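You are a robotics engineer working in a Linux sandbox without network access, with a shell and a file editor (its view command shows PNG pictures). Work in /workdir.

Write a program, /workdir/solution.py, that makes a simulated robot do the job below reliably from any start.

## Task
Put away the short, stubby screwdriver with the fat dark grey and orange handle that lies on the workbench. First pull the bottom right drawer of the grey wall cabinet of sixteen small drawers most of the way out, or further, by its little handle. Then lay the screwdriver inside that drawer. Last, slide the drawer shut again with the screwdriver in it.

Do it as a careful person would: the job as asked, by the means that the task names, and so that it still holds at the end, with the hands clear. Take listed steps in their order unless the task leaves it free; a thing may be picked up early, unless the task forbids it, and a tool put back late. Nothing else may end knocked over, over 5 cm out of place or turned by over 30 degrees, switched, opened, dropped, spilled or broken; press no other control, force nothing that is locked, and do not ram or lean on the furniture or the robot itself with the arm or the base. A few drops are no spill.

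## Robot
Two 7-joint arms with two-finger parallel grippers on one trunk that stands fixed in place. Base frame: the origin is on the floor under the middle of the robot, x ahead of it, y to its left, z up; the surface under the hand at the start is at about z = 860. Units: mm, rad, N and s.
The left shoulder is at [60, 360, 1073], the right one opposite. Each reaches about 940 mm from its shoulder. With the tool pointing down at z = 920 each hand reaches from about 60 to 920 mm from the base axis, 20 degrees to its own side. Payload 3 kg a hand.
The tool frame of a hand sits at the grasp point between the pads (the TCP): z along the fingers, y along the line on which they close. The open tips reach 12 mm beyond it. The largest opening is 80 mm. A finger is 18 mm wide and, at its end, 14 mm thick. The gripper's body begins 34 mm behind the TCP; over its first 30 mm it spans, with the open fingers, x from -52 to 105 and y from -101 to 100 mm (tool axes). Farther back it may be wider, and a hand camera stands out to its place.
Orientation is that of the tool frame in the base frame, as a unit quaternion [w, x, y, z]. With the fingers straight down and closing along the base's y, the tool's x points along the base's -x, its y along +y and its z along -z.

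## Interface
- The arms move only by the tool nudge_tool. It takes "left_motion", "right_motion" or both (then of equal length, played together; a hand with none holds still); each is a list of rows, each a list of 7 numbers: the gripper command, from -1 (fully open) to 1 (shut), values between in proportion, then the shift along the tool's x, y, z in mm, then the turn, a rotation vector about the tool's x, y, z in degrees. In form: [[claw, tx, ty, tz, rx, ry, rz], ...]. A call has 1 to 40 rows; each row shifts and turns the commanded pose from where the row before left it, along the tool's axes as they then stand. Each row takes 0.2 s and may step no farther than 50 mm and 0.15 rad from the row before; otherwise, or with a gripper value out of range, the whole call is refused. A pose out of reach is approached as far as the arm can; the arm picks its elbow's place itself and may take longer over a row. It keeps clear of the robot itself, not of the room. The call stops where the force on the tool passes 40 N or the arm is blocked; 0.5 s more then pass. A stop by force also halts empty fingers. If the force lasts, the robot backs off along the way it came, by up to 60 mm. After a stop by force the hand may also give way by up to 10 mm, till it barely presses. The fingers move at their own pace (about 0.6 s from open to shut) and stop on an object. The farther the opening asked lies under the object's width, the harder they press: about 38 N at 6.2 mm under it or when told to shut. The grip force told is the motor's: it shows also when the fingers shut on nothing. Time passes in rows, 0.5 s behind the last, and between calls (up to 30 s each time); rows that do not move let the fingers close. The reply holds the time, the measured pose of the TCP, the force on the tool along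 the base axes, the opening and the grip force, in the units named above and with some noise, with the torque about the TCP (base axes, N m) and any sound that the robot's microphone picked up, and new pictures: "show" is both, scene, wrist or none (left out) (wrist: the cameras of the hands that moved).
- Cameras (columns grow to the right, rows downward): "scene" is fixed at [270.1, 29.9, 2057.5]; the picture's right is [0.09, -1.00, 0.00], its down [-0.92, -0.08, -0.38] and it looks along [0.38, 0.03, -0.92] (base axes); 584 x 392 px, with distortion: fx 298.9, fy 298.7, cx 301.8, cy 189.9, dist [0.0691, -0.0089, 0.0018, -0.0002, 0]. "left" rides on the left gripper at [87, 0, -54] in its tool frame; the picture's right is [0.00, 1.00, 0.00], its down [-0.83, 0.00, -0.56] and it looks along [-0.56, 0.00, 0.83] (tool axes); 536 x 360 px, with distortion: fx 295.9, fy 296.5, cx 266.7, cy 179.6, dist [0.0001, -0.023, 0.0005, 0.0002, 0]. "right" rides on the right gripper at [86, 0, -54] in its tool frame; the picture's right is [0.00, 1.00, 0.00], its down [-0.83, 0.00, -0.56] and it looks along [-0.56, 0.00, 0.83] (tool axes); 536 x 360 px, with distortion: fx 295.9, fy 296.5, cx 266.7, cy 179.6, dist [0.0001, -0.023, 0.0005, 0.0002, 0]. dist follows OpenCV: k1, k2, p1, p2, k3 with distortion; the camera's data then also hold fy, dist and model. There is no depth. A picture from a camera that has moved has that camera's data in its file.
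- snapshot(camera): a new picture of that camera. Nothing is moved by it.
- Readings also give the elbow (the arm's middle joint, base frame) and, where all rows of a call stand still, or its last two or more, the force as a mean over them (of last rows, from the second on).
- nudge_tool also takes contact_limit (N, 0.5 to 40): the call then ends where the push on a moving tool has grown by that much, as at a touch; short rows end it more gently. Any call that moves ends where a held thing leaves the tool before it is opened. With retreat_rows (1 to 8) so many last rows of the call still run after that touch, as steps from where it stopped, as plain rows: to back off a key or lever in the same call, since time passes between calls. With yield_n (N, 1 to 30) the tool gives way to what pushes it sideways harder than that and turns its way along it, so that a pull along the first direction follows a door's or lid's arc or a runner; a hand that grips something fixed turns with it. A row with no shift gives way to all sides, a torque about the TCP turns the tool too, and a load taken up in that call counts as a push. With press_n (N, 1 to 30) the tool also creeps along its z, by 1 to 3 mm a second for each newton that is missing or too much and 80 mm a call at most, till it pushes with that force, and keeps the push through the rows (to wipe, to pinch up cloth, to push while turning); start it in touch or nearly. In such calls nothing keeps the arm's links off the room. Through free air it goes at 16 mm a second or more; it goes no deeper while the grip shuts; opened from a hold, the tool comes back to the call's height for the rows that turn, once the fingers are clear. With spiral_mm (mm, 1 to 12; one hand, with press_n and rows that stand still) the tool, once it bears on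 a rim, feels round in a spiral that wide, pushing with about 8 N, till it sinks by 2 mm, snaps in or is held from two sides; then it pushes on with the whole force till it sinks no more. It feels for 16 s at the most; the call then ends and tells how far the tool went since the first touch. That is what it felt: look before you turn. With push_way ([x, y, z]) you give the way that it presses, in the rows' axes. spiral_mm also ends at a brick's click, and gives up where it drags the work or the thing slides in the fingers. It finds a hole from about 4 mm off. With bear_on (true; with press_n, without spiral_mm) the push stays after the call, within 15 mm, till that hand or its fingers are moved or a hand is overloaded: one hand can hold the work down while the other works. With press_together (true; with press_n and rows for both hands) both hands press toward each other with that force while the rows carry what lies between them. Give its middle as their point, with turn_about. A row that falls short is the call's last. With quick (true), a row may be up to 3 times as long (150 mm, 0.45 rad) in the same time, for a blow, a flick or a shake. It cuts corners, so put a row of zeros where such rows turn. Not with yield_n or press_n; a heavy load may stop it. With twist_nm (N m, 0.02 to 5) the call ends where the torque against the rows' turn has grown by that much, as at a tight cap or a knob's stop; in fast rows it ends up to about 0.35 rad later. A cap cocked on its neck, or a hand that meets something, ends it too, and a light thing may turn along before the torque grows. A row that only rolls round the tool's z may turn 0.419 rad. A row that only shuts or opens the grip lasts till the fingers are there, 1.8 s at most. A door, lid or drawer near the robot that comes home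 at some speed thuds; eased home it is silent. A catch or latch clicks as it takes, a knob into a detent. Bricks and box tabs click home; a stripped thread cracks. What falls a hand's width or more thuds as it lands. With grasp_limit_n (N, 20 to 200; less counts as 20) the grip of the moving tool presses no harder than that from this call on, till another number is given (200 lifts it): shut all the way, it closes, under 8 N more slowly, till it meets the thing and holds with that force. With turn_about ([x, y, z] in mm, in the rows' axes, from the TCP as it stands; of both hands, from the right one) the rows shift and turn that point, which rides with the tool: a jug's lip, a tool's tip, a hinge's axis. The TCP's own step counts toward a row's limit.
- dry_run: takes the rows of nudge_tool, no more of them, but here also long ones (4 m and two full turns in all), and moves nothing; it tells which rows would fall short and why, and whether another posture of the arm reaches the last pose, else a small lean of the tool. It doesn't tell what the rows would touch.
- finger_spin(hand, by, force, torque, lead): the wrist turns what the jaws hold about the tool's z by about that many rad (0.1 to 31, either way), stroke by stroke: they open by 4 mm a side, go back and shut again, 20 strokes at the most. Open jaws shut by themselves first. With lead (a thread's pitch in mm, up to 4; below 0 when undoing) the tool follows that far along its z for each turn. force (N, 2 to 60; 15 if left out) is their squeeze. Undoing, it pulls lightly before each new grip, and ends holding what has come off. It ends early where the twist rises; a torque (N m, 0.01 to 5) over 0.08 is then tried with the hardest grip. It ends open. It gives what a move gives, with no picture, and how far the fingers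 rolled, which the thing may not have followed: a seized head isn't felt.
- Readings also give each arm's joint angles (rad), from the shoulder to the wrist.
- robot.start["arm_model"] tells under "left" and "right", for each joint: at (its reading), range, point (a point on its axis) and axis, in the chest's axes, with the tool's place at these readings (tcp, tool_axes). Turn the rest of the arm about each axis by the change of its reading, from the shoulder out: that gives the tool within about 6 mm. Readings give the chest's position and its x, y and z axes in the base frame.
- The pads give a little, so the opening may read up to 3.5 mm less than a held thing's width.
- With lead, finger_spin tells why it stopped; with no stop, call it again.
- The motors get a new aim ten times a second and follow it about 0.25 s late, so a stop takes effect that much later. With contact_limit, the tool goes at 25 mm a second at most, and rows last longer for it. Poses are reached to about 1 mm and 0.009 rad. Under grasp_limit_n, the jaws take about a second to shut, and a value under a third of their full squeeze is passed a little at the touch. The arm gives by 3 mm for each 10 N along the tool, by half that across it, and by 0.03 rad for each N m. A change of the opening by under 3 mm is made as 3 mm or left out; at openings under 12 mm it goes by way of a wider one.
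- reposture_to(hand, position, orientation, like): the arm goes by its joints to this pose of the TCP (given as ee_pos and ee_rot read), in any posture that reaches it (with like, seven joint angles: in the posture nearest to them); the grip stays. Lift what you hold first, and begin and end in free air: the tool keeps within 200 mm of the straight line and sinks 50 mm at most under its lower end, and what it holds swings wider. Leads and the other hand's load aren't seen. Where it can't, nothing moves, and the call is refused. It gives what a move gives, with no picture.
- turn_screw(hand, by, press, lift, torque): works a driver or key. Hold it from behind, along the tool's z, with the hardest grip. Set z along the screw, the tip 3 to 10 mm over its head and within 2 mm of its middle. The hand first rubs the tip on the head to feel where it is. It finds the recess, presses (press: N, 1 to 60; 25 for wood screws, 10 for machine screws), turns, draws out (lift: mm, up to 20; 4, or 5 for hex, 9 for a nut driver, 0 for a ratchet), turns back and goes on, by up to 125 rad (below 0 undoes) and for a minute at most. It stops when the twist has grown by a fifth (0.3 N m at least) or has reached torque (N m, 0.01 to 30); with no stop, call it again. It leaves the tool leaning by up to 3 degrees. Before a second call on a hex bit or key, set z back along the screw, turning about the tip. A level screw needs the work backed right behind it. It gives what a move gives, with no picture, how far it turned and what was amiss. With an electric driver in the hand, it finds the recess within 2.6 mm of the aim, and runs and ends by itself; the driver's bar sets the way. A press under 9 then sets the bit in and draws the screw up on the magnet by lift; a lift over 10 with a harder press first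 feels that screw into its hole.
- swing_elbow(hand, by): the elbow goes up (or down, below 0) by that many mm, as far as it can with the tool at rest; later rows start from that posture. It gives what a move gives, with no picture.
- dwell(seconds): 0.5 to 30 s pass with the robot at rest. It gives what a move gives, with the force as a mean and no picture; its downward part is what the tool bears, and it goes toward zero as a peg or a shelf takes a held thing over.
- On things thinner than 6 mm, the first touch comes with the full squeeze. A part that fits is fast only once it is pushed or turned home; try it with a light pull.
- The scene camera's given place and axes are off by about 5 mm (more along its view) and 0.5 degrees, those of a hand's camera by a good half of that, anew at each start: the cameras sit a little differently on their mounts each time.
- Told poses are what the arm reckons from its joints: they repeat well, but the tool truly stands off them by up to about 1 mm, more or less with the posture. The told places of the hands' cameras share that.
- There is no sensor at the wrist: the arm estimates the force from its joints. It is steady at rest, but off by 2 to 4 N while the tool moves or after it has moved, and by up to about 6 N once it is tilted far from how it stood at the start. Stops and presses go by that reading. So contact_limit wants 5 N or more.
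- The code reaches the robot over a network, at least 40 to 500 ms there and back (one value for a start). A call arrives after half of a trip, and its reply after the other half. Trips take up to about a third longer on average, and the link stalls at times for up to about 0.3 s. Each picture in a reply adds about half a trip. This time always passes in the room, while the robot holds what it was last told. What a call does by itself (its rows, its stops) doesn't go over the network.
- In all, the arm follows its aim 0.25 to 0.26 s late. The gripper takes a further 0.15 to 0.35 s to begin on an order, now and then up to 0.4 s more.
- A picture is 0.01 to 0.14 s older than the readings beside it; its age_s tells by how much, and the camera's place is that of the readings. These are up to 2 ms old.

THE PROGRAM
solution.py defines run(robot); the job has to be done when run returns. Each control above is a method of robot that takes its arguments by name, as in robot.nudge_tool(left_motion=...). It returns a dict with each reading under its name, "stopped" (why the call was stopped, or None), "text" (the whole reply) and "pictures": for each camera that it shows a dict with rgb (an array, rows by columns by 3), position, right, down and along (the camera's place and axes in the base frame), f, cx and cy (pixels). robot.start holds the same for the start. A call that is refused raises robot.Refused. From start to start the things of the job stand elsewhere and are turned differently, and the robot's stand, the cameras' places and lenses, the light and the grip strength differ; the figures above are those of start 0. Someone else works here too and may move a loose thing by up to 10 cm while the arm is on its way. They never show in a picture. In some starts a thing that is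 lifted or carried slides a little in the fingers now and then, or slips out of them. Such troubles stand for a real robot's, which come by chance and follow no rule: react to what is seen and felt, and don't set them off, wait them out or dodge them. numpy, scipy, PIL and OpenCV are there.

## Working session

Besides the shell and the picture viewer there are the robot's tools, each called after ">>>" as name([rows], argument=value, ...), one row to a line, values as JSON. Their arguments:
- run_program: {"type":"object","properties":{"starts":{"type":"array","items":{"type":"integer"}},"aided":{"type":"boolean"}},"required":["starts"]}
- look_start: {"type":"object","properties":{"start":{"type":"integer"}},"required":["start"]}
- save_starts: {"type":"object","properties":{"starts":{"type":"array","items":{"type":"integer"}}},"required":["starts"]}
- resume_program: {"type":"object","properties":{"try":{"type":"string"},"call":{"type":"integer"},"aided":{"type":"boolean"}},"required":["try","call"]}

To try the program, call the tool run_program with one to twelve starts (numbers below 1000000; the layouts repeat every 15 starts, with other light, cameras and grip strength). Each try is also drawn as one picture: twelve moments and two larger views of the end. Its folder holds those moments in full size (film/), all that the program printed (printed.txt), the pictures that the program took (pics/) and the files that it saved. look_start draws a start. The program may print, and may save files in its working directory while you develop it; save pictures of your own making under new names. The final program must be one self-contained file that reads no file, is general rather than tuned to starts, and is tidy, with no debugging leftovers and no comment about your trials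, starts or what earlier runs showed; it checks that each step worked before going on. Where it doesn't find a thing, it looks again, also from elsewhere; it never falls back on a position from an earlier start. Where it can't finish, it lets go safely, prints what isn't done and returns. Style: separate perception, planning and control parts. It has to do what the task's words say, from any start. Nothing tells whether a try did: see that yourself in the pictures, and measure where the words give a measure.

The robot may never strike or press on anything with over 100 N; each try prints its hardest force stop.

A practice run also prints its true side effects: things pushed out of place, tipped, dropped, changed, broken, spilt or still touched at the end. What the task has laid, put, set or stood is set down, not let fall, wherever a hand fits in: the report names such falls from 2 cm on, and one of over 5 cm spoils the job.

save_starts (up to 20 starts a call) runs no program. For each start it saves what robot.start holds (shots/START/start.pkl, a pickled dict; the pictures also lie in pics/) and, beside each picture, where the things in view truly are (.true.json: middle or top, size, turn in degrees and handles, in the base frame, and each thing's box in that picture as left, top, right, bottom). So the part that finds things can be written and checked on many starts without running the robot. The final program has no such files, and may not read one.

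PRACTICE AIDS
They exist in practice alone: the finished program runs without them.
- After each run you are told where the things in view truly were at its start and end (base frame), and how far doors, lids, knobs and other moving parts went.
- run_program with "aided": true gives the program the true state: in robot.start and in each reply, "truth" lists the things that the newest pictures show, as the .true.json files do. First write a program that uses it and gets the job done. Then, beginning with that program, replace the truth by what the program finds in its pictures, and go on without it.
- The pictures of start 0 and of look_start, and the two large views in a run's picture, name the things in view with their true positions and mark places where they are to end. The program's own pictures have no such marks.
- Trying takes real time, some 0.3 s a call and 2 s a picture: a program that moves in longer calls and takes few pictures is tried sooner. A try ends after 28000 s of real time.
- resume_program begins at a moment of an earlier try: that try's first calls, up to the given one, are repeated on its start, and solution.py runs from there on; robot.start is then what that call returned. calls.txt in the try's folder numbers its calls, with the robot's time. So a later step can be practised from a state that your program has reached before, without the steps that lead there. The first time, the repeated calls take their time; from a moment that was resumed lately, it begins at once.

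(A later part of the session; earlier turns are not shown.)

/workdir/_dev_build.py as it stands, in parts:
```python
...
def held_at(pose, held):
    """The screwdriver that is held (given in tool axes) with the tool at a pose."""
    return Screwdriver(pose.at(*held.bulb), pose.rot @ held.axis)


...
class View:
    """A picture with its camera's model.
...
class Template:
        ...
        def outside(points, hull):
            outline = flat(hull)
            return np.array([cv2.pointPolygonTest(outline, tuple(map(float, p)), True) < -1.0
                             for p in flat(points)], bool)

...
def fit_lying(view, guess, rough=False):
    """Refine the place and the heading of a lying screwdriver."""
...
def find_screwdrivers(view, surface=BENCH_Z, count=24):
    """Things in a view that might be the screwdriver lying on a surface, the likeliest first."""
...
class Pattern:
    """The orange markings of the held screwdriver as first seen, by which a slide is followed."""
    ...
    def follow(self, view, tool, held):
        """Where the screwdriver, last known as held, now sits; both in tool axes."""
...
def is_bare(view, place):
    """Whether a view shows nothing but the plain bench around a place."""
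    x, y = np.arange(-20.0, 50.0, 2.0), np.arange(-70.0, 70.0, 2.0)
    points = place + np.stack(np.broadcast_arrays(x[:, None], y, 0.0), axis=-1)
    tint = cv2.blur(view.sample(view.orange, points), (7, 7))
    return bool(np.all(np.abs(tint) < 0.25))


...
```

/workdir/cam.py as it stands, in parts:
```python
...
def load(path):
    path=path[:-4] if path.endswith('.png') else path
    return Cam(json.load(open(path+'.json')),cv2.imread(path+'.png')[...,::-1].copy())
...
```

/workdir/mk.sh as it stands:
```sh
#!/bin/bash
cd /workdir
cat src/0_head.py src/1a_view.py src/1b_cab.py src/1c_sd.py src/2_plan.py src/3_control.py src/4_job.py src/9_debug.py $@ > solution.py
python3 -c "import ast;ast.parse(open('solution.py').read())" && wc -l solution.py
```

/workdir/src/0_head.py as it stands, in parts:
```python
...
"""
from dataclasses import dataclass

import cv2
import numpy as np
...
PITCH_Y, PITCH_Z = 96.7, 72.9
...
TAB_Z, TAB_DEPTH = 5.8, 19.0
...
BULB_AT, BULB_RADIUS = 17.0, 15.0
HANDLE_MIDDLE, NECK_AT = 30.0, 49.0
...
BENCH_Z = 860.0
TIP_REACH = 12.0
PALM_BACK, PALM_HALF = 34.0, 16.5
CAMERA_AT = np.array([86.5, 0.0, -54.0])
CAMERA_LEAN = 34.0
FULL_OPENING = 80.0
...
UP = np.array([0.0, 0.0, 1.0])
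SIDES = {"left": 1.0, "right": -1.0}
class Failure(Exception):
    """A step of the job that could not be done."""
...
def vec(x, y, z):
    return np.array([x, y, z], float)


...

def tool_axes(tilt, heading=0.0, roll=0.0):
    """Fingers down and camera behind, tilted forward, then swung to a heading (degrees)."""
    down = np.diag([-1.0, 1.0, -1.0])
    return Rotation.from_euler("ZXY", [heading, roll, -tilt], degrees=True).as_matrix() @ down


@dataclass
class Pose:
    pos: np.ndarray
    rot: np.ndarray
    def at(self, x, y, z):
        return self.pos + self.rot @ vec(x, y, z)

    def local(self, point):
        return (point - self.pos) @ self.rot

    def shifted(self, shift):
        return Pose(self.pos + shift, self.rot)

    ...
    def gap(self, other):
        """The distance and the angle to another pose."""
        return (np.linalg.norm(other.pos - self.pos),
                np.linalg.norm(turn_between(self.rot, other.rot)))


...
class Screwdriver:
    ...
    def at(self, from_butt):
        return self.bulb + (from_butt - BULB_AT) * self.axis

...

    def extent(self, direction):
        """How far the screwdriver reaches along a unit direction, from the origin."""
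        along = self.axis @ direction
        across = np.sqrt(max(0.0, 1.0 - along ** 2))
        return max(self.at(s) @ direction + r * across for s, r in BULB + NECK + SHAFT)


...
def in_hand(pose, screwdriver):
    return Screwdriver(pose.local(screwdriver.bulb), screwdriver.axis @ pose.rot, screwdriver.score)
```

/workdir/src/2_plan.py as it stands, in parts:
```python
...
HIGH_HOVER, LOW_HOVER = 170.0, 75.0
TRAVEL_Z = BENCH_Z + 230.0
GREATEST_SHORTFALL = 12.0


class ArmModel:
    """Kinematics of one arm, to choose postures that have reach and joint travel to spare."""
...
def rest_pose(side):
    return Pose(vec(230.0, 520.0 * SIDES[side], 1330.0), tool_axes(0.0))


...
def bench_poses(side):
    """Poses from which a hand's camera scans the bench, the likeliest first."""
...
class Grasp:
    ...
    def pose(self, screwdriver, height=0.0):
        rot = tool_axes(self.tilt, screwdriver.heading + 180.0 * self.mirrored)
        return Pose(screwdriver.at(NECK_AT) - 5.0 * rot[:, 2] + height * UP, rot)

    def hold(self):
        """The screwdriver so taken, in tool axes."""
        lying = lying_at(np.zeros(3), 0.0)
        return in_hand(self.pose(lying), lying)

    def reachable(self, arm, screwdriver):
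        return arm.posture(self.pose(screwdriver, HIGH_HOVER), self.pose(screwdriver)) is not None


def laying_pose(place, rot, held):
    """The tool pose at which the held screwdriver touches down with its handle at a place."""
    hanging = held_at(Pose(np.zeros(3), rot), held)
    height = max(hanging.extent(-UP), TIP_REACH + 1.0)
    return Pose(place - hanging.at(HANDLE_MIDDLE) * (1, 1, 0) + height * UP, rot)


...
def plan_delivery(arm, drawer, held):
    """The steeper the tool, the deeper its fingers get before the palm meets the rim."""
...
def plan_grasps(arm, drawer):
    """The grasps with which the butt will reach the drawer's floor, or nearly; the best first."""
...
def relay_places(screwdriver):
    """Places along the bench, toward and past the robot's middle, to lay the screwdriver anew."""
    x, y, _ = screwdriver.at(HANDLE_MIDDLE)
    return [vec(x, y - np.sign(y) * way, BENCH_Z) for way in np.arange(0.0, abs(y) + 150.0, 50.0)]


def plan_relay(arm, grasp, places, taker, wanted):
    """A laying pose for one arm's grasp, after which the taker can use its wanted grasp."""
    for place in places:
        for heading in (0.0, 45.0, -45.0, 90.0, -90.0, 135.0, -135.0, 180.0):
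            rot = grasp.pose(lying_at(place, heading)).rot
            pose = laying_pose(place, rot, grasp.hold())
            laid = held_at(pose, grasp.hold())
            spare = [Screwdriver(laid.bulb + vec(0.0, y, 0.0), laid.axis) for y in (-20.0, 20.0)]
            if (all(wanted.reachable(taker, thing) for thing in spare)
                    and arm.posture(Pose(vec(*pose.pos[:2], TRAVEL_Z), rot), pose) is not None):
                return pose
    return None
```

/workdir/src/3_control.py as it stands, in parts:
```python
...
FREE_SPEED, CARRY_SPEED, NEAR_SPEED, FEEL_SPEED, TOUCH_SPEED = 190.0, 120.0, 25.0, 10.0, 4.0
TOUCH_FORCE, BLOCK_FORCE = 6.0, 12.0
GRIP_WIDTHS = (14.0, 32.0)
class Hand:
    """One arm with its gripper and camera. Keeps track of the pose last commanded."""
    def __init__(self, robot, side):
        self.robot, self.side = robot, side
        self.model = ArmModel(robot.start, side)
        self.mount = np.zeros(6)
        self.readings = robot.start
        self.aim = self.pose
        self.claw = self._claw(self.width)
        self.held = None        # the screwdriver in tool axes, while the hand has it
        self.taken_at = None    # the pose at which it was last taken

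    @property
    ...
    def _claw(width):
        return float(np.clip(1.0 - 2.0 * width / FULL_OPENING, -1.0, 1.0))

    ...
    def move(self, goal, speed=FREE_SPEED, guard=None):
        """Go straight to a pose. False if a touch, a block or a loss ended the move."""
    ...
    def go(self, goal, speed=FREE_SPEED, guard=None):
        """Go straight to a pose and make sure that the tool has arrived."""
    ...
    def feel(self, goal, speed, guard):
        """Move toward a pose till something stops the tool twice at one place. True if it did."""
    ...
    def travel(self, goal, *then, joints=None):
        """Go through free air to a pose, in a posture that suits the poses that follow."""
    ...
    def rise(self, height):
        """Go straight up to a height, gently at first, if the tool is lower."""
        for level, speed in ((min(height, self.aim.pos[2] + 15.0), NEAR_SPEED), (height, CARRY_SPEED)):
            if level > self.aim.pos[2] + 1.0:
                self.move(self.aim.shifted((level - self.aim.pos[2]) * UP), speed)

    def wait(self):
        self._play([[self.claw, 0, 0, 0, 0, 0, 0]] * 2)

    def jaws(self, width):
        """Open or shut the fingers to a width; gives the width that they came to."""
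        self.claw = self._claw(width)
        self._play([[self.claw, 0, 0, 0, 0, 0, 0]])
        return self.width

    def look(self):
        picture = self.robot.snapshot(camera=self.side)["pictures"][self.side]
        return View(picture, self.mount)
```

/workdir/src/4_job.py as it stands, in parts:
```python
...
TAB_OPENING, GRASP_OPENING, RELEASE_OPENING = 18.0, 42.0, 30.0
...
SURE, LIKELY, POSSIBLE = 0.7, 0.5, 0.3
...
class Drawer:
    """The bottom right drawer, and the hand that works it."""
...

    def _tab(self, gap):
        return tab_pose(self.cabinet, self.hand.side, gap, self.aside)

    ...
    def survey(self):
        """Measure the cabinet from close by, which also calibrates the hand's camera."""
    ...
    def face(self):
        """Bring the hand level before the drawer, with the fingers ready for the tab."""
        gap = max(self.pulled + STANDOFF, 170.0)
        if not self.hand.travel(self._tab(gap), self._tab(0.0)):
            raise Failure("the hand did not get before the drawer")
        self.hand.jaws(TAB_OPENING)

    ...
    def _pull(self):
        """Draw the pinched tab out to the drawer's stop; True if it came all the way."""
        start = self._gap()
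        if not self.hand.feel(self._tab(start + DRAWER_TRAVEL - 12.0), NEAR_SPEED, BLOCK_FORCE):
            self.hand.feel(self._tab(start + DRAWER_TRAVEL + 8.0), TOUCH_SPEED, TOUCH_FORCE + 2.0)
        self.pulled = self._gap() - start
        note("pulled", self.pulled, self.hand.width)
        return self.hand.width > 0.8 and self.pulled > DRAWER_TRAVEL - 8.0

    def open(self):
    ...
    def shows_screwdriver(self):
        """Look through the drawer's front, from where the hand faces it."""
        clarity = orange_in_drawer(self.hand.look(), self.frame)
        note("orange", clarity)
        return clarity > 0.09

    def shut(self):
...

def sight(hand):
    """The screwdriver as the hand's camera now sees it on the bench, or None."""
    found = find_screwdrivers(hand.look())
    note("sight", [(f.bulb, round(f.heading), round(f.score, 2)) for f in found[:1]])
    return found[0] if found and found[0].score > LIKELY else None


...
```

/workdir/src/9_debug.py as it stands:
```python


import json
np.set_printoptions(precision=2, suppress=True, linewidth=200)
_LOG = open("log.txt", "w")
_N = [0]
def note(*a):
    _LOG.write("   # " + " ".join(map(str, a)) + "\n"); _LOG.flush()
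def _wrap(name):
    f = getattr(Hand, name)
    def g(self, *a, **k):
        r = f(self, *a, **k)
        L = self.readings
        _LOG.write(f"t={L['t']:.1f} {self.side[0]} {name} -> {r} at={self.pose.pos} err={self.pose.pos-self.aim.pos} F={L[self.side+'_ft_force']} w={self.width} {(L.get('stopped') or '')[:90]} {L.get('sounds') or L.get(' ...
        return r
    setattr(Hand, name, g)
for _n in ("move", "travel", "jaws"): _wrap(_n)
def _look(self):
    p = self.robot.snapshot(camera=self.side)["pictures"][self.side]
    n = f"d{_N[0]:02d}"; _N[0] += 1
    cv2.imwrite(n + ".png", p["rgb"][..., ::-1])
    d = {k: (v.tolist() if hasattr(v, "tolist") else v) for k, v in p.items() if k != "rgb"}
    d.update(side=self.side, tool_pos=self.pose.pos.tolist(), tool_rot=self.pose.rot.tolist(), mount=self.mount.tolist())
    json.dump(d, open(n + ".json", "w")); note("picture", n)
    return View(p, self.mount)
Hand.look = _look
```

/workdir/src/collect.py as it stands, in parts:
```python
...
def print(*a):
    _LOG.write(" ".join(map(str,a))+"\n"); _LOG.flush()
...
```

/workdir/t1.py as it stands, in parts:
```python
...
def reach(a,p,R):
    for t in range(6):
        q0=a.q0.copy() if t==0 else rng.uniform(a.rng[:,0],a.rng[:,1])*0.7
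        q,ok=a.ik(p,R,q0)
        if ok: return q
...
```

```bash
cd /workdir && python3 - <<'E'
import cv2, glob, numpy as np
ims=[cv2.imread(glob.glob(f'shots/{s}/pics/*scene.png')[0]) for s in (0,3,6,9)]
cv2.imwrite('o.png',np.vstack([np.hstack(ims[:2]),np.hstack(ims[2:])]))
import json
for s in range(15):
    d=json.load(open(glob.glob(f'shots/{s}/pics/*scene*.true.json')[0]))
    d=d if isinstance(d,list) else d['things']
    print(s,[(t.get('centre'),t.get('yaw')) for t in d if 'screwdriver' in t['name']],[t['handles'] for t in d if t.get('handles')])
E
```

```text
0 [([448.0, 187.0, 872.0], -21.0)] [[[881.0, -56.0, 1214.0]]]
1 [([437.0, 189.0, 872.0], 156.0)] [[[931.0, 94.0, 1214.0]]]
2 [([303.0, 3.0, 872.0], 159.0)] [[[881.0, 44.0, 1214.0]]]
3 [([365.0, 255.0, 872.0], -15.0)] [[[831.0, 94.0, 1214.0]]]
4 [([362.0, 342.0, 872.0], 25.0)] [[[831.0, 94.0, 1214.0]]]
5 [([310.0, -60.0, 872.0], 0.0)] [[[881.0, 45.0, 1214.0]]]
6 [([449.0, -140.0, 872.0], -72.0)] [[[881.0, -6.0, 1214.0]]]
7 [([391.0, -47.0, 872.0], -10.0)] [[[881.0, 44.0, 1214.0]]]
8 [([301.0, -13.0, 872.0], -161.0)] [[[881.0, 45.0, 1214.0]]]
9 [([320.0, -121.0, 872.0], -74.0)] [[[931.0, 44.0, 1214.0]]]
10 [([373.0, -87.0, 872.0], 4.0)] [[[881.0, 44.0, 1214.0]]]
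11 [([370.0, 133.0, 872.0], 20.0)] [[[881.0, 44.0, 1214.0]]]
12 [([337.0, 149.0, 872.0], 26.0)] [[[881.0, -5.0, 1214.0]]]
13 [([349.0, 60.0, 872.0], 43.0)] [[[881.0, -56.0, 1214.0]]]
14 [([352.0, -31.0, 872.0], -89.0)] [[[881.0, -56.0, 1214.0]]]
```

View /workdir/o.png

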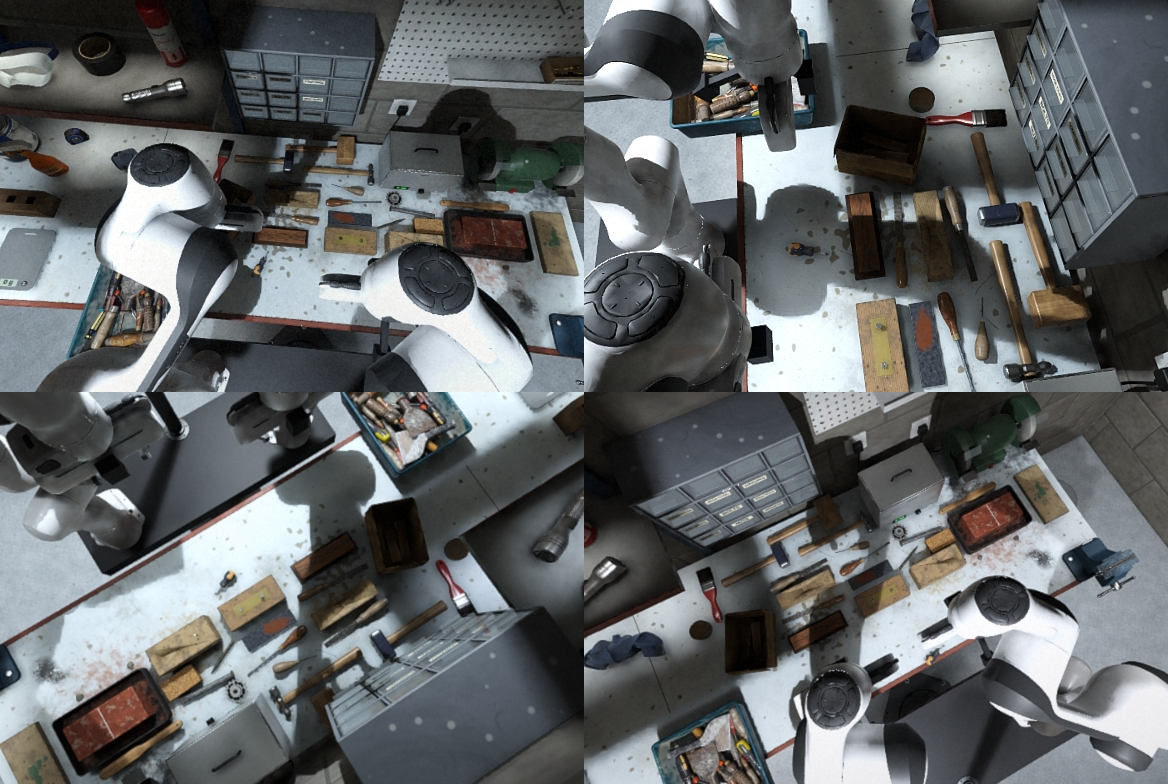

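```bash
cd /workdir && cp -r src src_v1 && python3 - <<'E'
import re
p='src/4_job.py'; s=open(p).read()
a=s.index('def sight(hand):'); 
new='''class Load:
    """The screwdriver in a hand: where it lay, and where it now sits, in tool axes."""

    def __init__(self, hand, view, screwdriver):
        self.hand = hand
        self.origin, self.taken_at = screwdriver, hand.pose
        self.held = in_hand(hand.pose, screwdriver)
        self.pattern = Pattern(view, hand.pose, self.held)

    def check(self):
        """Follow a slide in the fingers. False if the screwdriver is gone or not recognised."""
        self.hand.wait()
        if not self.hand.holding:
            note("lost")
            return False
        seen = self.pattern.follow(self.hand.look(), self.hand.pose, self.held)
        note("hold", self.hand.width, seen)
        if seen.score > LIKELY:
            self.held = seen
        return seen.score > LIKELY


def sightings(robot, drawer):
    """Scan the bench from more and more places, and yield what may be the screwdriver:
    a sure sighting at once, and the best of the doubtful ones at the end."""
    hand, found, given = drawer.hand, [], []

    def best(least):
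        for thing in sorted(found, key=lambda thing: -thing.score):
            known = any(np.linalg.norm(thing.bulb - other.bulb) < 40.0 for other in given)
            if thing.score > least and not known and drawer.leaves_room(thing):
                given.append(thing)
                note("search", thing.bulb, round(thing.heading), round(thing.score, 2))
                yield thing

    for pose in bench_poses(hand.side):
        if hand.travel(pose):
            found += find_screwdrivers(hand.look())
            yield from best(SURE)
    found += find_screwdrivers(View(robot.snapshot(camera="scene")["pictures"]["scene"]))
    yield from islice(best(POSSIBLE), 3)


def sight(hand, drawer, expected):
    """The screwdriver as the hand's camera now sees it, not far from where expected, or None."""
    for thing in find_screwdrivers(hand.look()):
        near = np.linalg.norm(thing.bulb - expected.bulb) < 150.0
        if thing.score > LIKELY and near and drawer.leaves_room(thing):
            note("sight", thing.bulb, round(thing.heading), round(thing.score, 2))
            return thing
    note("no sight")
    return None


def home_in(hand, drawer, screwdriver, grasps):
    """Hover ever closer till the screwdriver stays where expected.

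    Gives the screwdriver as last seen (None if it is gone) and the grasp (None if out of reach).
    """
    grasp, height = None, HIGH_HOVER
    for _ in range(8):
        if height == HIGH_HOVER:
            hand.rise(screwdriver.bulb[2] + HIGH_HOVER)
            grasp = next((way for way in grasps if way.reachable(hand.model, screwdriver)), None)
            if not (grasp and hand.travel(grasp.pose(screwdriver, height), grasp.pose(screwdriver))):
                return screwdriver, None
        else:
            hand.go(grasp.pose(screwdriver, height), CARRY_SPEED)
        expected, screwdriver = screwdriver, sight(hand, drawer, screwdriver)
        if screwdriver is None:
            break
        if height == LOW_HOVER and screwdriver.off(expected) < 7.0:
            return screwdriver, grasp
        height = LOW_HOVER if screwdriver.off(expected) < 20.0 else HIGH_HOVER
    hand.rise(TRAVEL_Z)
    return None, None


def pick_up(hand, screwdriver, grasp):
    """Take the screwdriver from the low hover and lift it. True if the hand then has it."""
    hand.jaws(GRASP_OPENING)
    hand.go(grasp.pose(screwdriver, LOW_HOVER), NEAR_SPEED)
    for height, speed in ((45.0, NEAR_SPEED), (5.0, FEEL_SPEED), (0.0, TOUCH_SPEED)):
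        if hand.feel(grasp.pose(screwdriver, height), speed, LIGHT_FORCE):
            break
    note("down", hand.pose.pos - grasp.pose(screwdriver).pos)
    if hand.pose.gap(grasp.pose(screwdriver))[0] < 5.5:
        hand.jaws(0.0)
        view = hand.look()
        seen = fit_lying(view, screwdriver)
        note("pinched", seen.score, seen.off(screwdriver))
        if hand.holding and seen.score > POSSIBLE and seen.off(screwdriver) < 8.0:
            hand.load = Load(hand, view, screwdriver)
            hand.rise(TRAVEL_Z)
            return hand.holding
    hand.jaws(GRASP_OPENING)
    hand.rise(TRAVEL_Z)
    return False


def lay_down(hand, place, rot):
    """Set the held screwdriver down by feel, with its handle at a place, and rise from it."""
    pose = laying_pose(place, rot, hand.load.held)
    if hand.travel(Pose(vec(*pose.pos[:2], TRAVEL_Z), rot), pose):
        hand.go(pose.shifted(LOW_HOVER * UP), CARRY_SPEED)
        if not hand.feel(pose.shifted(10.0 * UP), NEAR_SPEED, LIGHT_FORCE):
            hand.move(pose.shifted(-5.0 * UP), TOUCH_SPEED, TOUCH_FORCE)
        hand.jaws(GRASP_OPENING)
        hand.rise(TRAVEL_Z)


def put_back(hand):
    """If the hand still has the screwdriver, lay it down where it was taken."""
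    if hand.load is not None and hand.holding:
        place = hand.load.origin.at(HANDLE_MIDDLE) * (1, 1, 0) + BENCH_Z * UP
        lay_down(hand, place, hand.load.taken_at.rot)


def relay(drawer, screwdriver, wanted):
    """Lay the screwdriver anew, with either hand, so that the drawer's hand can take it."""
    worker, helper = drawer.hand, drawer.other
    worker.travel(next(bench_poses(worker.side)))
    bench = worker.look()
    here, *elsewhere = relay_places(screwdriver)
    places = [here] + [place for place in elsewhere if is_bare(bench, place)]
    for hand in (worker, helper):
        if hand is helper:
            worker.rise(TRAVEL_Z)
            worker.travel(rest_pose(worker.side))
        screwdriver, grasp = home_in(hand, drawer, screwdriver, RELAY_GRASPS)
        if screwdriver is None:
            break
        spot = grasp and plan_relay(hand.model, grasp, places, worker.model, wanted)
        note("relay", hand.side, grasp, spot, len(places))
        if spot:
            if pick_up(hand, screwdriver, grasp) and hand.load.check():
                lay_down(hand, *spot)
            put_back(hand)
            break
    helper.rise(TRAVEL_Z)
    helper.travel(rest_pose(helper.side))


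def locate_screwdriver(robot, drawer, grasps):
    """Search till the drawer's hand hovers over the screwdriver, or surely cannot get there.

    Gives the screwdriver (None if not found) and the grasp (None if out of reach).
    """
    for sighting in sightings(robot, drawer):
        screwdriver, grasp = home_in(drawer.hand, drawer, sighting, grasps)
        if grasp is not None or (screwdriver is not None and screwdriver.score > LIKELY):
            return screwdriver, grasp
    return None, None


def deliver(drawer):
    """Lay the held screwdriver in the open drawer and back out. True if it was let go there."""
    hand = drawer.hand

    def replan():
        way = hand.load.check() and plan_delivery(hand.model, drawer.frame, hand.load.held)
        note("delivery", way and (way.tilt, way.shortfall))
        return way

    way = replan()
    way = way and hand.travel(way.before, joints=way.joints) and replan()
    if not (way and hand.go(way.before, CARRY_SPEED)):
        return False
    laid = False
    if hand.go(way.over, CARRY_SPEED):
        way = replan() or way
        laid = (hand.holding and hand.go(way.over, NEAR_SPEED)
                and hand.go(way.near, NEAR_SPEED, BLOCK_FORCE))
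        if laid:
            hand.move(way.lowest, TOUCH_SPEED, TOUCH_FORCE)
            note("low", hand.pose.pos - way.lowest.pos)
            hand.jaws(RELEASE_OPENING)
        hand.feel(way.over, NEAR_SPEED, BLOCK_FORCE)
    hand.go(way.before, CARRY_SPEED)
    return laid


def stow(robot, drawer):
    """Get the screwdriver into the open drawer; the hand ends facing the drawer."""
    hand = drawer.hand
    grasps = plan_grasps(hand.model, drawer.frame)
    if not grasps:
        raise Failure("the inside of the drawer is out of reach")
    laid, vain_searches = False, 0
    for _ in range(8):
        screwdriver, grasp = locate_screwdriver(robot, drawer, grasps)
        if screwdriver is None:
            vain_searches += 1
            if laid or vain_searches == 3:
                break
        elif grasp is None:
            relay(drawer, screwdriver, grasps[0])
        elif not pick_up(hand, screwdriver, grasp):
            grasps = grasps[1:] + grasps[:1]
        else:
            laid = deliver(drawer)
            put_back(hand)
            drawer.face()
            if drawer.shows_screwdriver():
                return
    if not laid:
        raise Failure("the screwdriver could not be found, taken or laid in")
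    drawer.face()


def stand_down(hands):
    """Put down whatever is held and bring the hands to rest, clear of everything."""
    for hand in hands:
        put_back(hand)
        hand.rise(TRAVEL_Z)
        hand.travel(rest_pose(hand.side))


def run(robot):
    hands = [Hand(robot, side) for side in SIDES]
    to_do = ["pull the drawer out", "lay the screwdriver in it", "slide the drawer shut"]
    try:
        drawer = Drawer(hands)
        drawer.survey()
        drawer.open()
        to_do.pop(0)
        stow(robot, drawer)
        to_do.pop(0)
        drawer.shut()
        if drawer.shows_screwdriver():
            print("Done: the screwdriver is in the shut drawer.")
        else:
            print("The drawer is shut, but the screwdriver laid in it does not show from outside.")
    except (Failure, robot.Refused) as trouble:
        print(f"Stopped: {trouble}. Not done: {'; '.join(to_do)}.")
    stand_down(hands)
'''
s=s[:a]+new
s=s.replace('''    def _tab(self, gap):''','''    def leaves_room(self, screwdriver):
        return has_headroom(self.cabinet, self.pulled, screwdriver)

    def _tab(self, gap):''')
s=s.replace('TOUCH_SPEED, TOUCH_FORCE + 2.0','TOUCH_SPEED, LIGHT_FORCE')
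open(p,'w').write(s)

p='src/0_head.py'; s=open(p).read()
s=s.replace('from dataclasses import dataclass\n','from dataclasses import dataclass\nfrom itertools import islice\n')
s=s.replace('''    def extent(self, direction):''','''    def off(self, other):
        """How far the handle lies from that of another."""
        return max(np.linalg.norm(self.at(s) - other.at(s)) for s in (0.0, NECK_AT))

    def extent(self, direction):''')
s=s.replace('TIP_REACH = 12.0\n','TIP_REACH, FINGER_HALF = 12.0, 9.0\n')
s=s.replace('PALM_BACK, PALM_HALF = 34.0, 16.5\n','PALM_BACK, PALM_HALF = 34.0, 16.5\nHAND_RADIUS = 130.0\n')
s=s.replace('def tool_axes(tilt, heading=0.0, roll=0.0):','def tool_axes(tilt, heading=0.0):').replace('Rotation.from_euler("ZXY", [heading, roll, -tilt], degrees=True)','Rotation.from_euler("ZY", [heading, -tilt], degrees=True)')
open(p,'w').write(s)

p='src/3_control.py'; s=open(p).read()
s=s.replace('TOUCH_FORCE, BLOCK_FORCE = 6.0, 12.0','TOUCH_FORCE, LIGHT_FORCE, BLOCK_FORCE = 6.0, 8.0, 12.0')
s=s.replace('''        self.held = None        # the screwdriver in tool axes, while the hand has it
        self.taken_at = None    # the pose at which it was last taken
''','''        self.load = None        # what the fingers took, till they next move
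''')
s=s.replace('''        self.claw = self._claw(width)
        self._play''','''        self.claw, self.load = self._claw(width), None
        self._play''')
open(p,'w').write(s)

p='src/2_plan.py'; s=open(p).read()
s=s.replace('''        rot = tool_axes(self.tilt, screwdriver.heading + 180.0 * self.mirrored)
        return Pose(screwdriver.at(NECK_AT) - 5.0 * rot[:, 2] + height * UP, rot)
''','''        rot = tool_axes(self.tilt, screwdriver.heading + 180.0 * self.mirrored)
        neck = screwdriver.at(NECK_AT)
        lowest = screwdriver.bulb[2] - BULB_RADIUS + TIP_CLEARANCE + finger_drop(rot)
        depth = (lowest - neck[2]) / -rot[2, 2]
        return Pose(neck - depth * rot[:, 2] + height * UP, rot)
''')
s=s.replace('''@dataclass
class Grasp:
    """A way to take the lying screwdriver by its neck, which then lies just beyond the TCP."""''','''def has_headroom(cabinet, pulled, screwdriver):
    """Whether an upright hand over the screwdriver stays clear of the cabinet and its drawer."""
    x, y, _ = cabinet.local(screwdriver.at(NECK_AT))
    jut = pulled if abs(y) < PITCH_Y + HAND_RADIUS else 0.0
    return x < -(jut + TAB_DEPTH + HAND_RADIUS)


def finger_drop(rot):
    """How far below the TCP the fingertips reach."""
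    return TIP_REACH * -rot[2, 2] + FINGER_HALF * abs(rot[2, 0])


@dataclass
class Grasp:
    """A way to take the lying screwdriver by its neck, with the fingertips just off the bench."""''')
s=s.replace('''def laying_pose(place, rot, held):''','''RELAY_GRASPS = (Grasp(-4.0), Grasp(4.0, mirrored=True))


def laying_pose(place, rot, held):''')
s=s.replace('height = max(hanging.extent(-UP), TIP_REACH + 1.0)','height = max(hanging.extent(-UP), finger_drop(rot))')
s=s.replace('GREATEST_SHORTFALL = 12.0\n','TIP_CLEARANCE = 1.5\nGREATEST_SHORTFALL = 12.0\n')
s=s.replace('''"""A laying pose for one arm's grasp, after which the taker can use its wanted grasp."""''','''"""A place and tool axes for one arm to lay down, after which the taker has its wanted grasp."""''')
s=s.replace('''pose) is not None):
                return pose''','''pose) is not None):
                return place, rot''')
open(p,'w').write(s)
E
./mk.sh; cat > t24.py <<'E'
from dev import *
import pickle
for s in (0,1,3,6,9,13):
    st=pickle.load(open(f'shots/{s}/start.pkl','rb'))
    d=json.load(open(glob.glob(f'shots/{s}/pics/*scene*.true.json')[0])); d=d if isinstance(d,list) else d['things']
    h=np.array([t['handles'] for t in d if t.get('handles')][0][0]); cab=Pose(h+vec(9.5,0,-5.8),np.eye(3))
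    arms=sorted([ArmModel(st,k) for k in SIDES],key=lambda a:np.linalg.norm(a.shoulder-cab.pos)); arm=arms[0]
    fr=Pose(cab.at(-125,0,0),cab.rot)
    G=plan_grasps(arm,fr)
    print(s,[(g.tilt,round(g.hold().at(49)[2],1),plan_delivery(arm,fr,g.hold()).tilt,round(plan_delivery(arm,fr,g.hold()).shortfall,1)) for g in G])
E
python3 t24.py | sed 's/np.float64//g'
```

```text
1367 solution.py
0 [(-8.0, (3.0), (30.0), (-1.1)), (-12.0, (3.5), (30.0), (-3.7)), (-16.0, (4.0), (30.0), (-6.0)), (-4.0, (2.4), (30.0), (1.6)), (-22.0, (4.7), (28.0), (-9.6)), (2.0, (2.2), (30.0), (5.5)), (8.0, (3.0), (30.0), (8.8))]
1 [(-12.0, (3.5), (38.0), (-2.6)), (-8.0, (3.0), (38.0), (-0.3)), (-16.0, (4.0), (38.0), (-4.8)), (-22.0, (4.7), (38.0), (-7.5)), (-4.0, (2.4), (40.0), (2.3)), (2.0, (2.2), (40.0), (5.6)), (8.0, (3.0), (40.0), (8.4))]
3 [(-12.0, (3.5), (18.0), (-3.3)), (-8.0, (3.0), (18.0), (-0.2)), (-16.0, (4.0), (18.0), (-6.1)), (-22.0, (4.7), (18.0), (-10.1)), (-4.0, (2.4), (18.0), (3.0)), (2.0, (2.2), (18.0), (7.2)), (8.0, (3.0), (18.0), (10.3))]
6 [(-12.0, (3.5), (36.0), (-2.9)), (-8.0, (3.0), (36.0), (-0.6)), (-16.0, (4.0), (36.0), (-5.2)), (-4.0, (2.4), (36.0), (1.8)), (-22.0, (4.7), (36.0), (-8.1)), (2.0, (2.2), (38.0), (5.4)), (8.0, (3.0), (38.0), (8.3))]
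9 [(-12.0, (3.5), (46.0), (-0.7)), (-16.0, (4.0), (44.0), (-3.1)), (-8.0, (3.0), (46.0), (1.2)), (-22.0, (4.7), (44.0), (-5.3)), (-4.0, (2.4), (46.0), (3.3)), (2.0, (2.2), (48.0), (6.7)), (8.0, (3.0), (48.0), (9.1))]
13 [(-8.0, (3.0), (30.0), (-1.1)), (-12.0, (3.5), (30.0), (-3.7)), (-16.0, (4.0), (30.0), (-6.0)), (-4.0, (2.4), (30.0), (1.6)), (-22.0, (4.7), (28.0), (-9.6)), (2.0, (2.2), (30.0), (5.5)), (8.0, (3.0), (30.0), (8.8))]
```

```bash
cd /workdir && python3 - <<'E'
p='src/4_job.py'; s=open(p).read()
def rep(a,b):
    global s
    assert s.count(a)==1,(s.count(a),a)
    s=s.replace(a,b)
a=s.index('def lay_down('); b=s.index('def deliver(')
s=s[:a]+'''def lay_down(hand, place, rot):
    """Set the held screwdriver down by feel, with its handle at a place, and rise from it.

    Gives the screwdriver as it was let go, or None if the hand did not get there.
    """
    pose = laying_pose(place, rot, hand.load.held)
    if not hand.travel(Pose(vec(*pose.pos[:2], TRAVEL_Z), rot), pose):
        return None
    hand.go(pose.shifted(LOW_HOVER * UP), CARRY_SPEED)
    if not hand.feel(pose.shifted(10.0 * UP), NEAR_SPEED, LIGHT_FORCE):
        hand.move(pose.shifted(-5.0 * UP), TOUCH_SPEED, TOUCH_FORCE)
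    laid = held_at(hand.pose, hand.load.held)
    hand.jaws(GRASP_OPENING)
    hand.rise(TRAVEL_Z)
    return laid


def put_back(hand):
    """If the hand still has the screwdriver, lay it down where it was taken."""
    if hand.load is not None and hand.holding:
        place = hand.load.origin.at(HANDLE_MIDDLE) * (1, 1, 0) + BENCH_Z * UP
        lay_down(hand, place, hand.load.taken_at.rot)


def relay(drawer, screwdriver, wanted):
    """Lay the screwdriver anew, with either hand, so that the drawer's hand can take it.

    Gives the screwdriver as it was laid, or None.
    """
    worker, helper, laid = drawer.hand, drawer.other, None
    worker.travel(next(bench_poses(worker.side)))
    bench = worker.look()
    here, *elsewhere = relay_places(screwdriver)
    places = [here] + [place for place in elsewhere if is_bare(bench, place)]
    for hand in (worker, helper):
        if hand is helper and not worker.travel(rest_pose(worker.side)):
            break
        screwdriver, grasp = home_in(hand, drawer, screwdriver, RELAY_GRASPS)
        spot = grasp and plan_relay(hand.model, grasp, places, worker.model, wanted)
        note("relay", hand.side, grasp, spot, len(places))
        if spot and pick_up(hand, screwdriver, grasp) and hand.load.check():
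            laid = lay_down(hand, *spot)
        put_back(hand)
        if spot or screwdriver is None:
            break
    helper.travel(rest_pose(helper.side))
    return laid


def locate_screwdriver(robot, drawer, grasps):
    """Search till the drawer's hand hovers over the screwdriver. Gives it and a grasp, or None."""
    for sighting in sightings(robot, drawer):
        screwdriver, grasp = home_in(drawer.hand, drawer, sighting, grasps)
        if grasp is None and screwdriver is not None and screwdriver.score > LIKELY:
            screwdriver = relay(drawer, screwdriver, grasps[0])
            if screwdriver is not None:
                screwdriver, grasp = home_in(drawer.hand, drawer, screwdriver, grasps)
        if grasp is not None:
            return screwdriver, grasp
    return None


'''+s[b:]
rep('''        screwdriver, grasp = locate_screwdriver(robot, drawer, grasps)
        if screwdriver is None:
            vain_searches += 1
            if laid or vain_searches == 3:
                break
        elif grasp is None:
            relay(drawer, screwdriver, grasps[0])
        elif not pick_up(hand, screwdriver, grasp):''','''        target = locate_screwdriver(robot, drawer, grasps)
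        if target is None:
            vain_searches += 1
            if laid or vain_searches == 3:
                break
        elif not pick_up(hand, *target):''')
rep('''            hand.rise(screwdriver.bulb[2] + HIGH_HOVER)
''','')
rep('''        height = LOW_HOVER if screwdriver.off(expected) < 20.0 else HIGH_HOVER
    hand.rise(TRAVEL_Z)
''','''        height = LOW_HOVER if screwdriver.off(expected) < 20.0 else HIGH_HOVER
''')
rep('''        put_back(hand)
        hand.rise(TRAVEL_Z)
        hand.travel(rest_pose(hand.side))''','''        put_back(hand)
        hand.travel(rest_pose(hand.side))''')
open(p,'w').write(s)
p='src/3_control.py'; s=open(p).read()
rep('''            return False
        for detour in''','''            return False
        self.rise(min(TRAVEL_Z, goal.pos[2]))
        for detour in''')
open(p,'w').write(s)
E
./mk.sh
```

```text
1370 solution.py
```

>>> run_program(starts=[36,39,42,1001,50003,777004])

```text
start 36: the program ran to its end; ended at 142 s after 71 calls; force stops 0; side effects: none; picture: runs/011_start36/film.png
truly, at the start (base frame, mm): bottom right small parts cabinet drawer middle [964.0, -6.0, 1199.0], slid to 0.0 (shut 0.0, open 125.0); stubby screwdriver middle [449.0, -140.0, 872.0], turned -72.0 degrees; bottom right small parts cabinet drawer inside top [965.0, -6.0, 1182.0], turned -90.0 degrees
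truly, at the end (base frame, mm): bottom right small parts cabinet drawer middle [964.0, -6.0, 1199.0], slid to -0.0 (shut 0.0, open 125.0); bottom right small parts cabinet drawer inside top [965.0, -6.0, 1182.0], turned -90.0 degrees; big screwdriver middle [255.0, 542.0, 896.0], turned -172.0 degrees; maroon screwdriver middle [276.0, 562.0, 889.0], turned -172.0 degrees; long chisel middle [298.0, 542.0, 887.0], turned 180.0 degrees
truly, parts that move: bottom right small parts cabinet drawer slides from 0 (shut) to 125 (open) mm: 0 at the start, 0 to 124.8 on the way, -0 at the end; right screw turns from -1080 (shut) to 0 (open) degrees: 0 at the start, 0 to 0 on the way, 0 at the end; left screw turns from -1080 (shut) to 0 (open) degrees: -1080 at the start, -1080 to -1080 on the way, -1080 at the end; second right small parts cabinet drawer slides from 0 (shut) to 125 (open) mm: 0 at the start, 0 to 0 on the way, 0 at the end; top right small parts cabinet drawer slides from 0 (shut) to 125 (open) mm: 0 at the start, 0 to 0 on the way, 0 at the end; third right small parts cabinet drawer slides from 0 (shut) to 125 (open) mm: 0 at the start, 0 to 0 on the way, 0 at the end; second third small parts cabinet drawer slides from 0 (shut) to 125 (open) mm: 0 at the start, 0 to 0 on the way, 0 at the end; top third small parts cabinet drawer slides from 0 (shut) to 125 (open) mm: 0 at the start, 0 to 0 on the way, 0 at the end
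Done: the screwdriver is in the shut drawer.

start 39: the program ran to its end; ended at 140 s after 70 calls; force stops 0; side effects: none; picture: runs/011_start39/film.png
truly, at the start (base frame, mm): bottom right small parts cabinet drawer middle [1014.0, 44.0, 1199.0], slid to 0.0 (shut 0.0, open 125.0); stubby screwdriver middle [320.0, -121.0, 872.0], turned -74.0 degrees; bottom right small parts cabinet drawer inside top [1016.0, 44.0, 1182.0], turned -90.0 degrees
truly, at the end (base frame, mm): bottom right small parts cabinet drawer middle [1014.0, 44.0, 1199.0], slid to -0.0 (shut 0.0, open 125.0); stubby screwdriver middle [1004.0, 37.0, 1193.0], turned -9.0 degrees
truly, parts that move: bottom right small parts cabinet drawer slides from 0 (shut) to 125 (open) mm: 0 at the start, 0 to 124.8 on the way, -0 at the end; right screw turns from -1080 (shut) to 0 (open) degrees: 0 at the start, 0 to 0 on the way, 0 at the end; second third small parts cabinet drawer slides from 0 (shut) to 125 (open) mm: 0 at the start, 0 to 0 on the way, 0 at the end; top third small parts cabinet drawer slides from 0 (shut) to 125 (open) mm: 0 at the start, 0 to 0 on the way, 0 at the end; second second small parts cabinet drawer slides from 0 (shut) to 125 (open) mm: 0 at the start, 0 to 0 on the way, 0 at the end; top second small parts cabinet drawer slides from 0 (shut) to 125 (open) mm: 0 at the start, 0 to 0 on the way, 0 at the end; third third small parts cabinet drawer slides from 0 (shut) to 125 (open) mm: 0 at the start, 0 to 0 on the way, 0 at the end; third second small parts cabinet drawer slides from 0 (shut) to 125 (open) mm: 0 at the start, 0 to 0 on the way, 0 at the end
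Done: the screwdriver is in the shut drawer.

start 42: the program ran to its end; ended at 158 s after 71 calls; force stops 0; side effects: none; picture: runs/011_start42/film.png
truly, at the start (base frame, mm): bottom right small parts cabinet drawer middle [964.0, -6.0, 1199.0], slid to 0.0 (shut 0.0, open 125.0); stubby screwdriver middle [337.0, 149.0, 872.0], turned 26.0 degrees; bottom right small parts cabinet drawer inside top [965.0, -6.0, 1182.0], turned -90.0 degrees
truly, at the end (base frame, mm): bottom right small parts cabinet drawer middle [964.0, -6.0, 1199.0], slid to -0.0 (shut 0.0, open 125.0); bottom right small parts cabinet drawer inside top [965.0, -6.0, 1182.0], turned -90.0 degrees; big screwdriver middle [255.0, 542.0, 896.0], turned -172.0 degrees; oak chisel middle [288.0, 616.0, 901.0], turned 21.0 degrees; long chisel middle [298.0, 542.0, 887.0], turned 180.0 degrees
truly, parts that move: bottom right small parts cabinet drawer slides from 0 (shut) to 125 (open) mm: 0 at the start, 0 to 124.8 on the way, -0 at the end; right screw turns from -1080 (shut) to 0 (open) degrees: 0 at the start, 0 to 0 on the way, 0 at the end; left screw turns from -1080 (shut) to 0 (open) degrees: -1080 at the start, -1080 to -1080 on the way, -1080 at the end; second right small parts cabinet drawer slides from 0 (shut) to 125 (open) mm: 0 at the start, 0 to 0 on the way, 0 at the end; top right small parts cabinet drawer slides from 0 (shut) to 125 (open) mm: 0 at the start, 0 to 0 on the way, 0 at the end; third right small parts cabinet drawer slides from 0 (shut) to 125 (open) mm: 0 at the start, 0 to 0 on the way, 0 at the end; second third small parts cabinet drawer slides from 0 (shut) to 125 (open) mm: 0 at the start, 0 to 0 on the way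, 0 at the end; top third small parts cabinet drawer slides from 0 (shut) to 125 (open) mm: 0 at the start, 0 to 0 on the way, 0 at the end
Done: the screwdriver is in the shut drawer.

start 1001: the program ran to its end; ended at 140 s after 70 calls; force stops 0; side effects: none; picture: runs/011_start1001/film.png
truly, at the start (base frame, mm): bottom right small parts cabinet drawer middle [964.0, 45.0, 1199.0], slid to 0.0 (shut 0.0, open 125.0); stubby screwdriver middle [370.0, 134.0, 872.0], turned 20.0 degrees; bottom right small parts cabinet drawer inside top [966.0, 45.0, 1182.0], turned -90.0 degrees
truly, at the end (base frame, mm): bottom right small parts cabinet drawer middle [964.0, 45.0, 1199.0], slid to -0.0 (shut 0.0, open 125.0); stubby screwdriver middle [955.0, 42.0, 1193.0], turned 0.0 degrees; bottom right small parts cabinet drawer inside top [966.0, 45.0, 1182.0], turned -90.0 degrees; big screwdriver middle [255.0, 592.0, 896.0], turned -172.0 degrees
truly, parts that move: bottom right small parts cabinet drawer slides from 0 (shut) to 125 (open) mm: 0 at the start, 0 to 124.8 on the way, -0 at the end; right screw turns from -1080 (shut) to 0 (open) degrees: 0 at the start, 0 to 0 on the way, 0 at the end; second third small parts cabinet drawer slides from 0 (shut) to 125 (open) mm: 0 at the start, 0 to 0 on the way, 0 at the end; top third small parts cabinet drawer slides from 0 (shut) to 125 (open) mm: 0 at the start, 0 to 0 on the way, 0 at the end; second second small parts cabinet drawer slides from 0 (shut) to 125 (open) mm: 0 at the start, 0 to 0 on the way, 0 at the end; top second small parts cabinet drawer slides from 0 (shut) to 125 (open) mm: 0 at the start, 0 to 0 on the way, 0 at the end; third third small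 parts cabinet drawer slides from 0 (shut) to 125 (open) mm: 0 at the start, 0 to 0 on the way, 0 at the end; third second small parts cabinet drawer slides from 0 (shut) to 125 (open) mm: 0 at the start, 0 to 0 on the way, 0 at the end
Done: the screwdriver is in the shut drawer.

start 50003: the program ran to its end; ended at 159 s after 71 calls; force stops 0; side effects: none; picture: runs/011_start50003/film.png
truly, at the start (base frame, mm): bottom right small parts cabinet drawer middle [964.0, 44.0, 1199.0], slid to 0.0 (shut 0.0, open 125.0); stubby screwdriver middle [301.0, -13.0, 872.0], turned -161.0 degrees; bottom right small parts cabinet drawer inside top [966.0, 44.0, 1182.0], turned -90.0 degrees
truly, at the end (base frame, mm): bottom right small parts cabinet drawer middle [964.0, 44.0, 1199.0], slid to -0.0 (shut 0.0, open 125.0); stubby screwdriver middle [959.0, 44.0, 1193.0], turned -1.0 degrees; bottom right small parts cabinet drawer inside top [966.0, 44.0, 1182.0], turned -90.0 degrees
truly, parts that move: bottom right small parts cabinet drawer slides from 0 (shut) to 125 (open) mm: 0 at the start, 0 to 124.8 on the way, -0 at the end; right screw turns from -1080 (shut) to 0 (open) degrees: 0 at the start, 0 to 0 on the way, 0 at the end; second third small parts cabinet drawer slides from 0 (shut) to 125 (open) mm: 0 at the start, 0 to 0 on the way, 0 at the end; top third small parts cabinet drawer slides from 0 (shut) to 125 (open) mm: 0 at the start, 0 to 0 on the way, 0 at the end; second second small parts cabinet drawer slides from 0 (shut) to 125 (open) mm: 0 at the start, 0 to 0 on the way, 0 at the end; top second small parts cabinet drawer slides from 0 (shut) to 125 (open) mm: 0 at the start, 0 to 0 on the way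, 0 at the end; third third small parts cabinet drawer slides from 0 (shut) to 125 (open) mm: 0 at the start, 0 to 0 on the way, 0 at the end; third second small parts cabinet drawer slides from 0 (shut) to 125 (open) mm: 0 at the start, 0 to 0 on the way, 0 at the end
Done: the screwdriver is in the shut drawer.

start 777004: the program ran to its end; ended at 143 s after 71 calls; force stops 0; side effects: none; picture: runs/011_start777004/film.png
truly, at the start (base frame, mm): bottom right small parts cabinet drawer middle [914.0, 94.0, 1199.0], slid to 0.0 (shut 0.0, open 125.0); stubby screwdriver middle [362.0, 342.0, 872.0], turned 25.0 degrees
truly, at the end (base frame, mm): bottom right small parts cabinet drawer middle [914.0, 94.0, 1199.0], slid to -0.0 (shut 0.0, open 125.0); stubby screwdriver middle [911.0, 95.0, 1193.0], turned 5.0 degrees
truly, parts that move: bottom right small parts cabinet drawer slides from 0 (shut) to 125 (open) mm: 0 at the start, 0 to 124.8 on the way, -0 at the end; second third small parts cabinet drawer slides from 0 (shut) to 125 (open) mm: 0 at the start, 0 to 0 on the way, 0 at the end; third third small parts cabinet drawer slides from 0 (shut) to 125 (open) mm: 0 at the start, 0 to 0 on the way, 0 at the end; top third small parts cabinet drawer slides from 0 (shut) to 125 (open) mm: 0 at the start, 0 to 0 on the way, 0 at the end; second second small parts cabinet drawer slides from 0 (shut) to 125 (open) mm: 0 at the start, 0 to 0 on the way, 0 at the end; third second small parts cabinet drawer slides from 0 (shut) to 125 (open) mm: 0 at the start, 0 to 0 on the way, 0 at the end; second right small parts cabinet drawer slides from 0 (shut) to 125 (open) mm: 0 at the start, 0 to 0 on the way, 0 at the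 end; third right small parts cabinet drawer slides from 0 (shut) to 125 (open) mm: 0 at the start, 0 to 0 on the way, 0 at the end
Done: the screwdriver is in the shut drawer.
```

```bash
cd /workdir && cat > ev.sh <<'E'
#!/bin/bash
# one line of events per run
for r in "$@"; do echo -n "${r##*start}: "; python3 - $r <<'P'
import sys,re
out=[]
for l in open(sys.argv[1]+'/log.txt'):
    l=re.sub(r'np.float(32|64)|array','',l)
    if l.startswith('   # '):
        w=l.split()
        nums=[float(x) for x in re.findall(r'-?\d+\.?\d*',l)]
        k=w[1]
        if k in('search','sight'): out.append(f"{k[:2]}({nums[0]:.0f},{nums[1]:.0f},{nums[3]:.0f},{nums[4]:.2f})")
        elif k=='down': out.append(f"dn{nums[2]:.1f}")
        elif k=='pinched': out.append(f"pin({nums[0]:.2f},{nums[1]:.1f})")
        elif k=='hold': out.append(f"h(w{nums[0]:.0f} {nums[1]:.0f},{nums[3]:.0f},{nums[6]*57:.0f}° {nums[7]:.2f})")
        elif k=='delivery': out.append("d("+",".join(f"{n:.0f}" for n in nums)+")")
        elif k=='low': out.append(f"low{nums[2]:.1f}")
        elif k in('orange','shut','pulled'): out.append(f"{k[:2]}{nums[0]:.2f}" if nums else k+"None")
        elif k in('lost','no','relay'): out.append(l.strip()[2:60].upper())
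    elif 'travel -> False' in l: out.append('TRAVELFAIL')
    elif 'move -> False' in l and 'changed by as much' not in l: out.append('STOP:'+l.split(' w=')[1][5:60].strip())
print(' '.join(out))
P
done
E
chmod +x ev.sh; ./ev.sh runs/011_*; grep -n "TCP\|^{" runs/011_start36/calls.txt | head -3; ls runs/011_start36 | tr '\n' ' '
```

```text
1001: pu124.70 se(342,125,19,0.94) si(342,124,21,0.92) si(342,124,13,0.72) dn-0.4 pin(0.74,3.0) h(w22 32,5,-3° 0.90) d(30,-2) h(w22 33,6,-5° 0.94) d(30,-4) h(w22 33,6,-4° 0.95) d(30,-4) low2.3 or0.31 sh0.00 or0.32
36: pu124.60 se(441,-113,-71,0.97) si(439,-112,-72,0.85) si(438,-111,-72,0.88) dn0.3 pin(0.74,1.2) h(w22 32,7,-6° 0.94) d(36,-3) h(w22 33,7,-5° 0.92) d(36,-3) h(w21 34,9,-10° 0.88) d(36,-6) low2.6 or0.31 sh0.10 or0.31
39: pu124.80 se(310,-93,-69,0.76) si(312,-91,-76,0.73) si(313,-91,-76,0.78) dn-0.1 pin(0.64,0.7) h(w22 29,8,-7° 0.89) d(44,-1) h(w22 30,7,-7° 0.96) d(44,-0) h(w21 30,10,-7° 0.95) d(44,-3) low1.0 or0.31 sh0.20 or0.32
42: pu124.90 se(310,136,26,0.84) si(310,136,26,0.87) si(310,136,26,0.88) dn-0.4 pin(0.63,2.6) h(w21 30,8,-8° 0.96) d(36,-3) h(w21 31,8,-9° 0.94) d(36,-3) h(w21 31,7,-7° 0.96) d(36,-2) low1.2 or0.30 sh6.24 or0.29
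50003: pu124.90 se(329,-3,-160,0.91) si(329,-3,-161,0.89) si(330,-2,-159,0.84) dn-0.7 pin(0.63,2.2) h(w22 30,5,-4° 0.80) d(30,-1) h(w22 32,4,-3° 0.85) d(30,-1) h(w22 32,4,-2° 0.86) d(30,-1) low-0.5 or0.35 sh0.20 or0.34
777004: pu124.40 se(334,327,25,0.88) si(334,328,25,0.86) si(335,328,25,0.82) dn-0.5 pin(0.70,2.1) h(w22 30,7,-6° 0.88) d(18,-3) h(w22 32,6,-5° 0.92) d(18,-2) h(w22 32,5,-5° 0.92) d(18,-2) low2.6 or0.36 sh-0.30 or0.36
calls.txt d00.json d00.png d01.json d01.png d02.json d02.png d03.json d03.png d04.json d04.png d05.json d05.png d06.json d06.png d07.json d07.png d08.json d08.png d09.json d09.png d10.json d10.png d11.json d11.png d12.json d12.png d13.json d13.png d14.json d14.png film film.png log.txt pics printed.txt solution.py 
```

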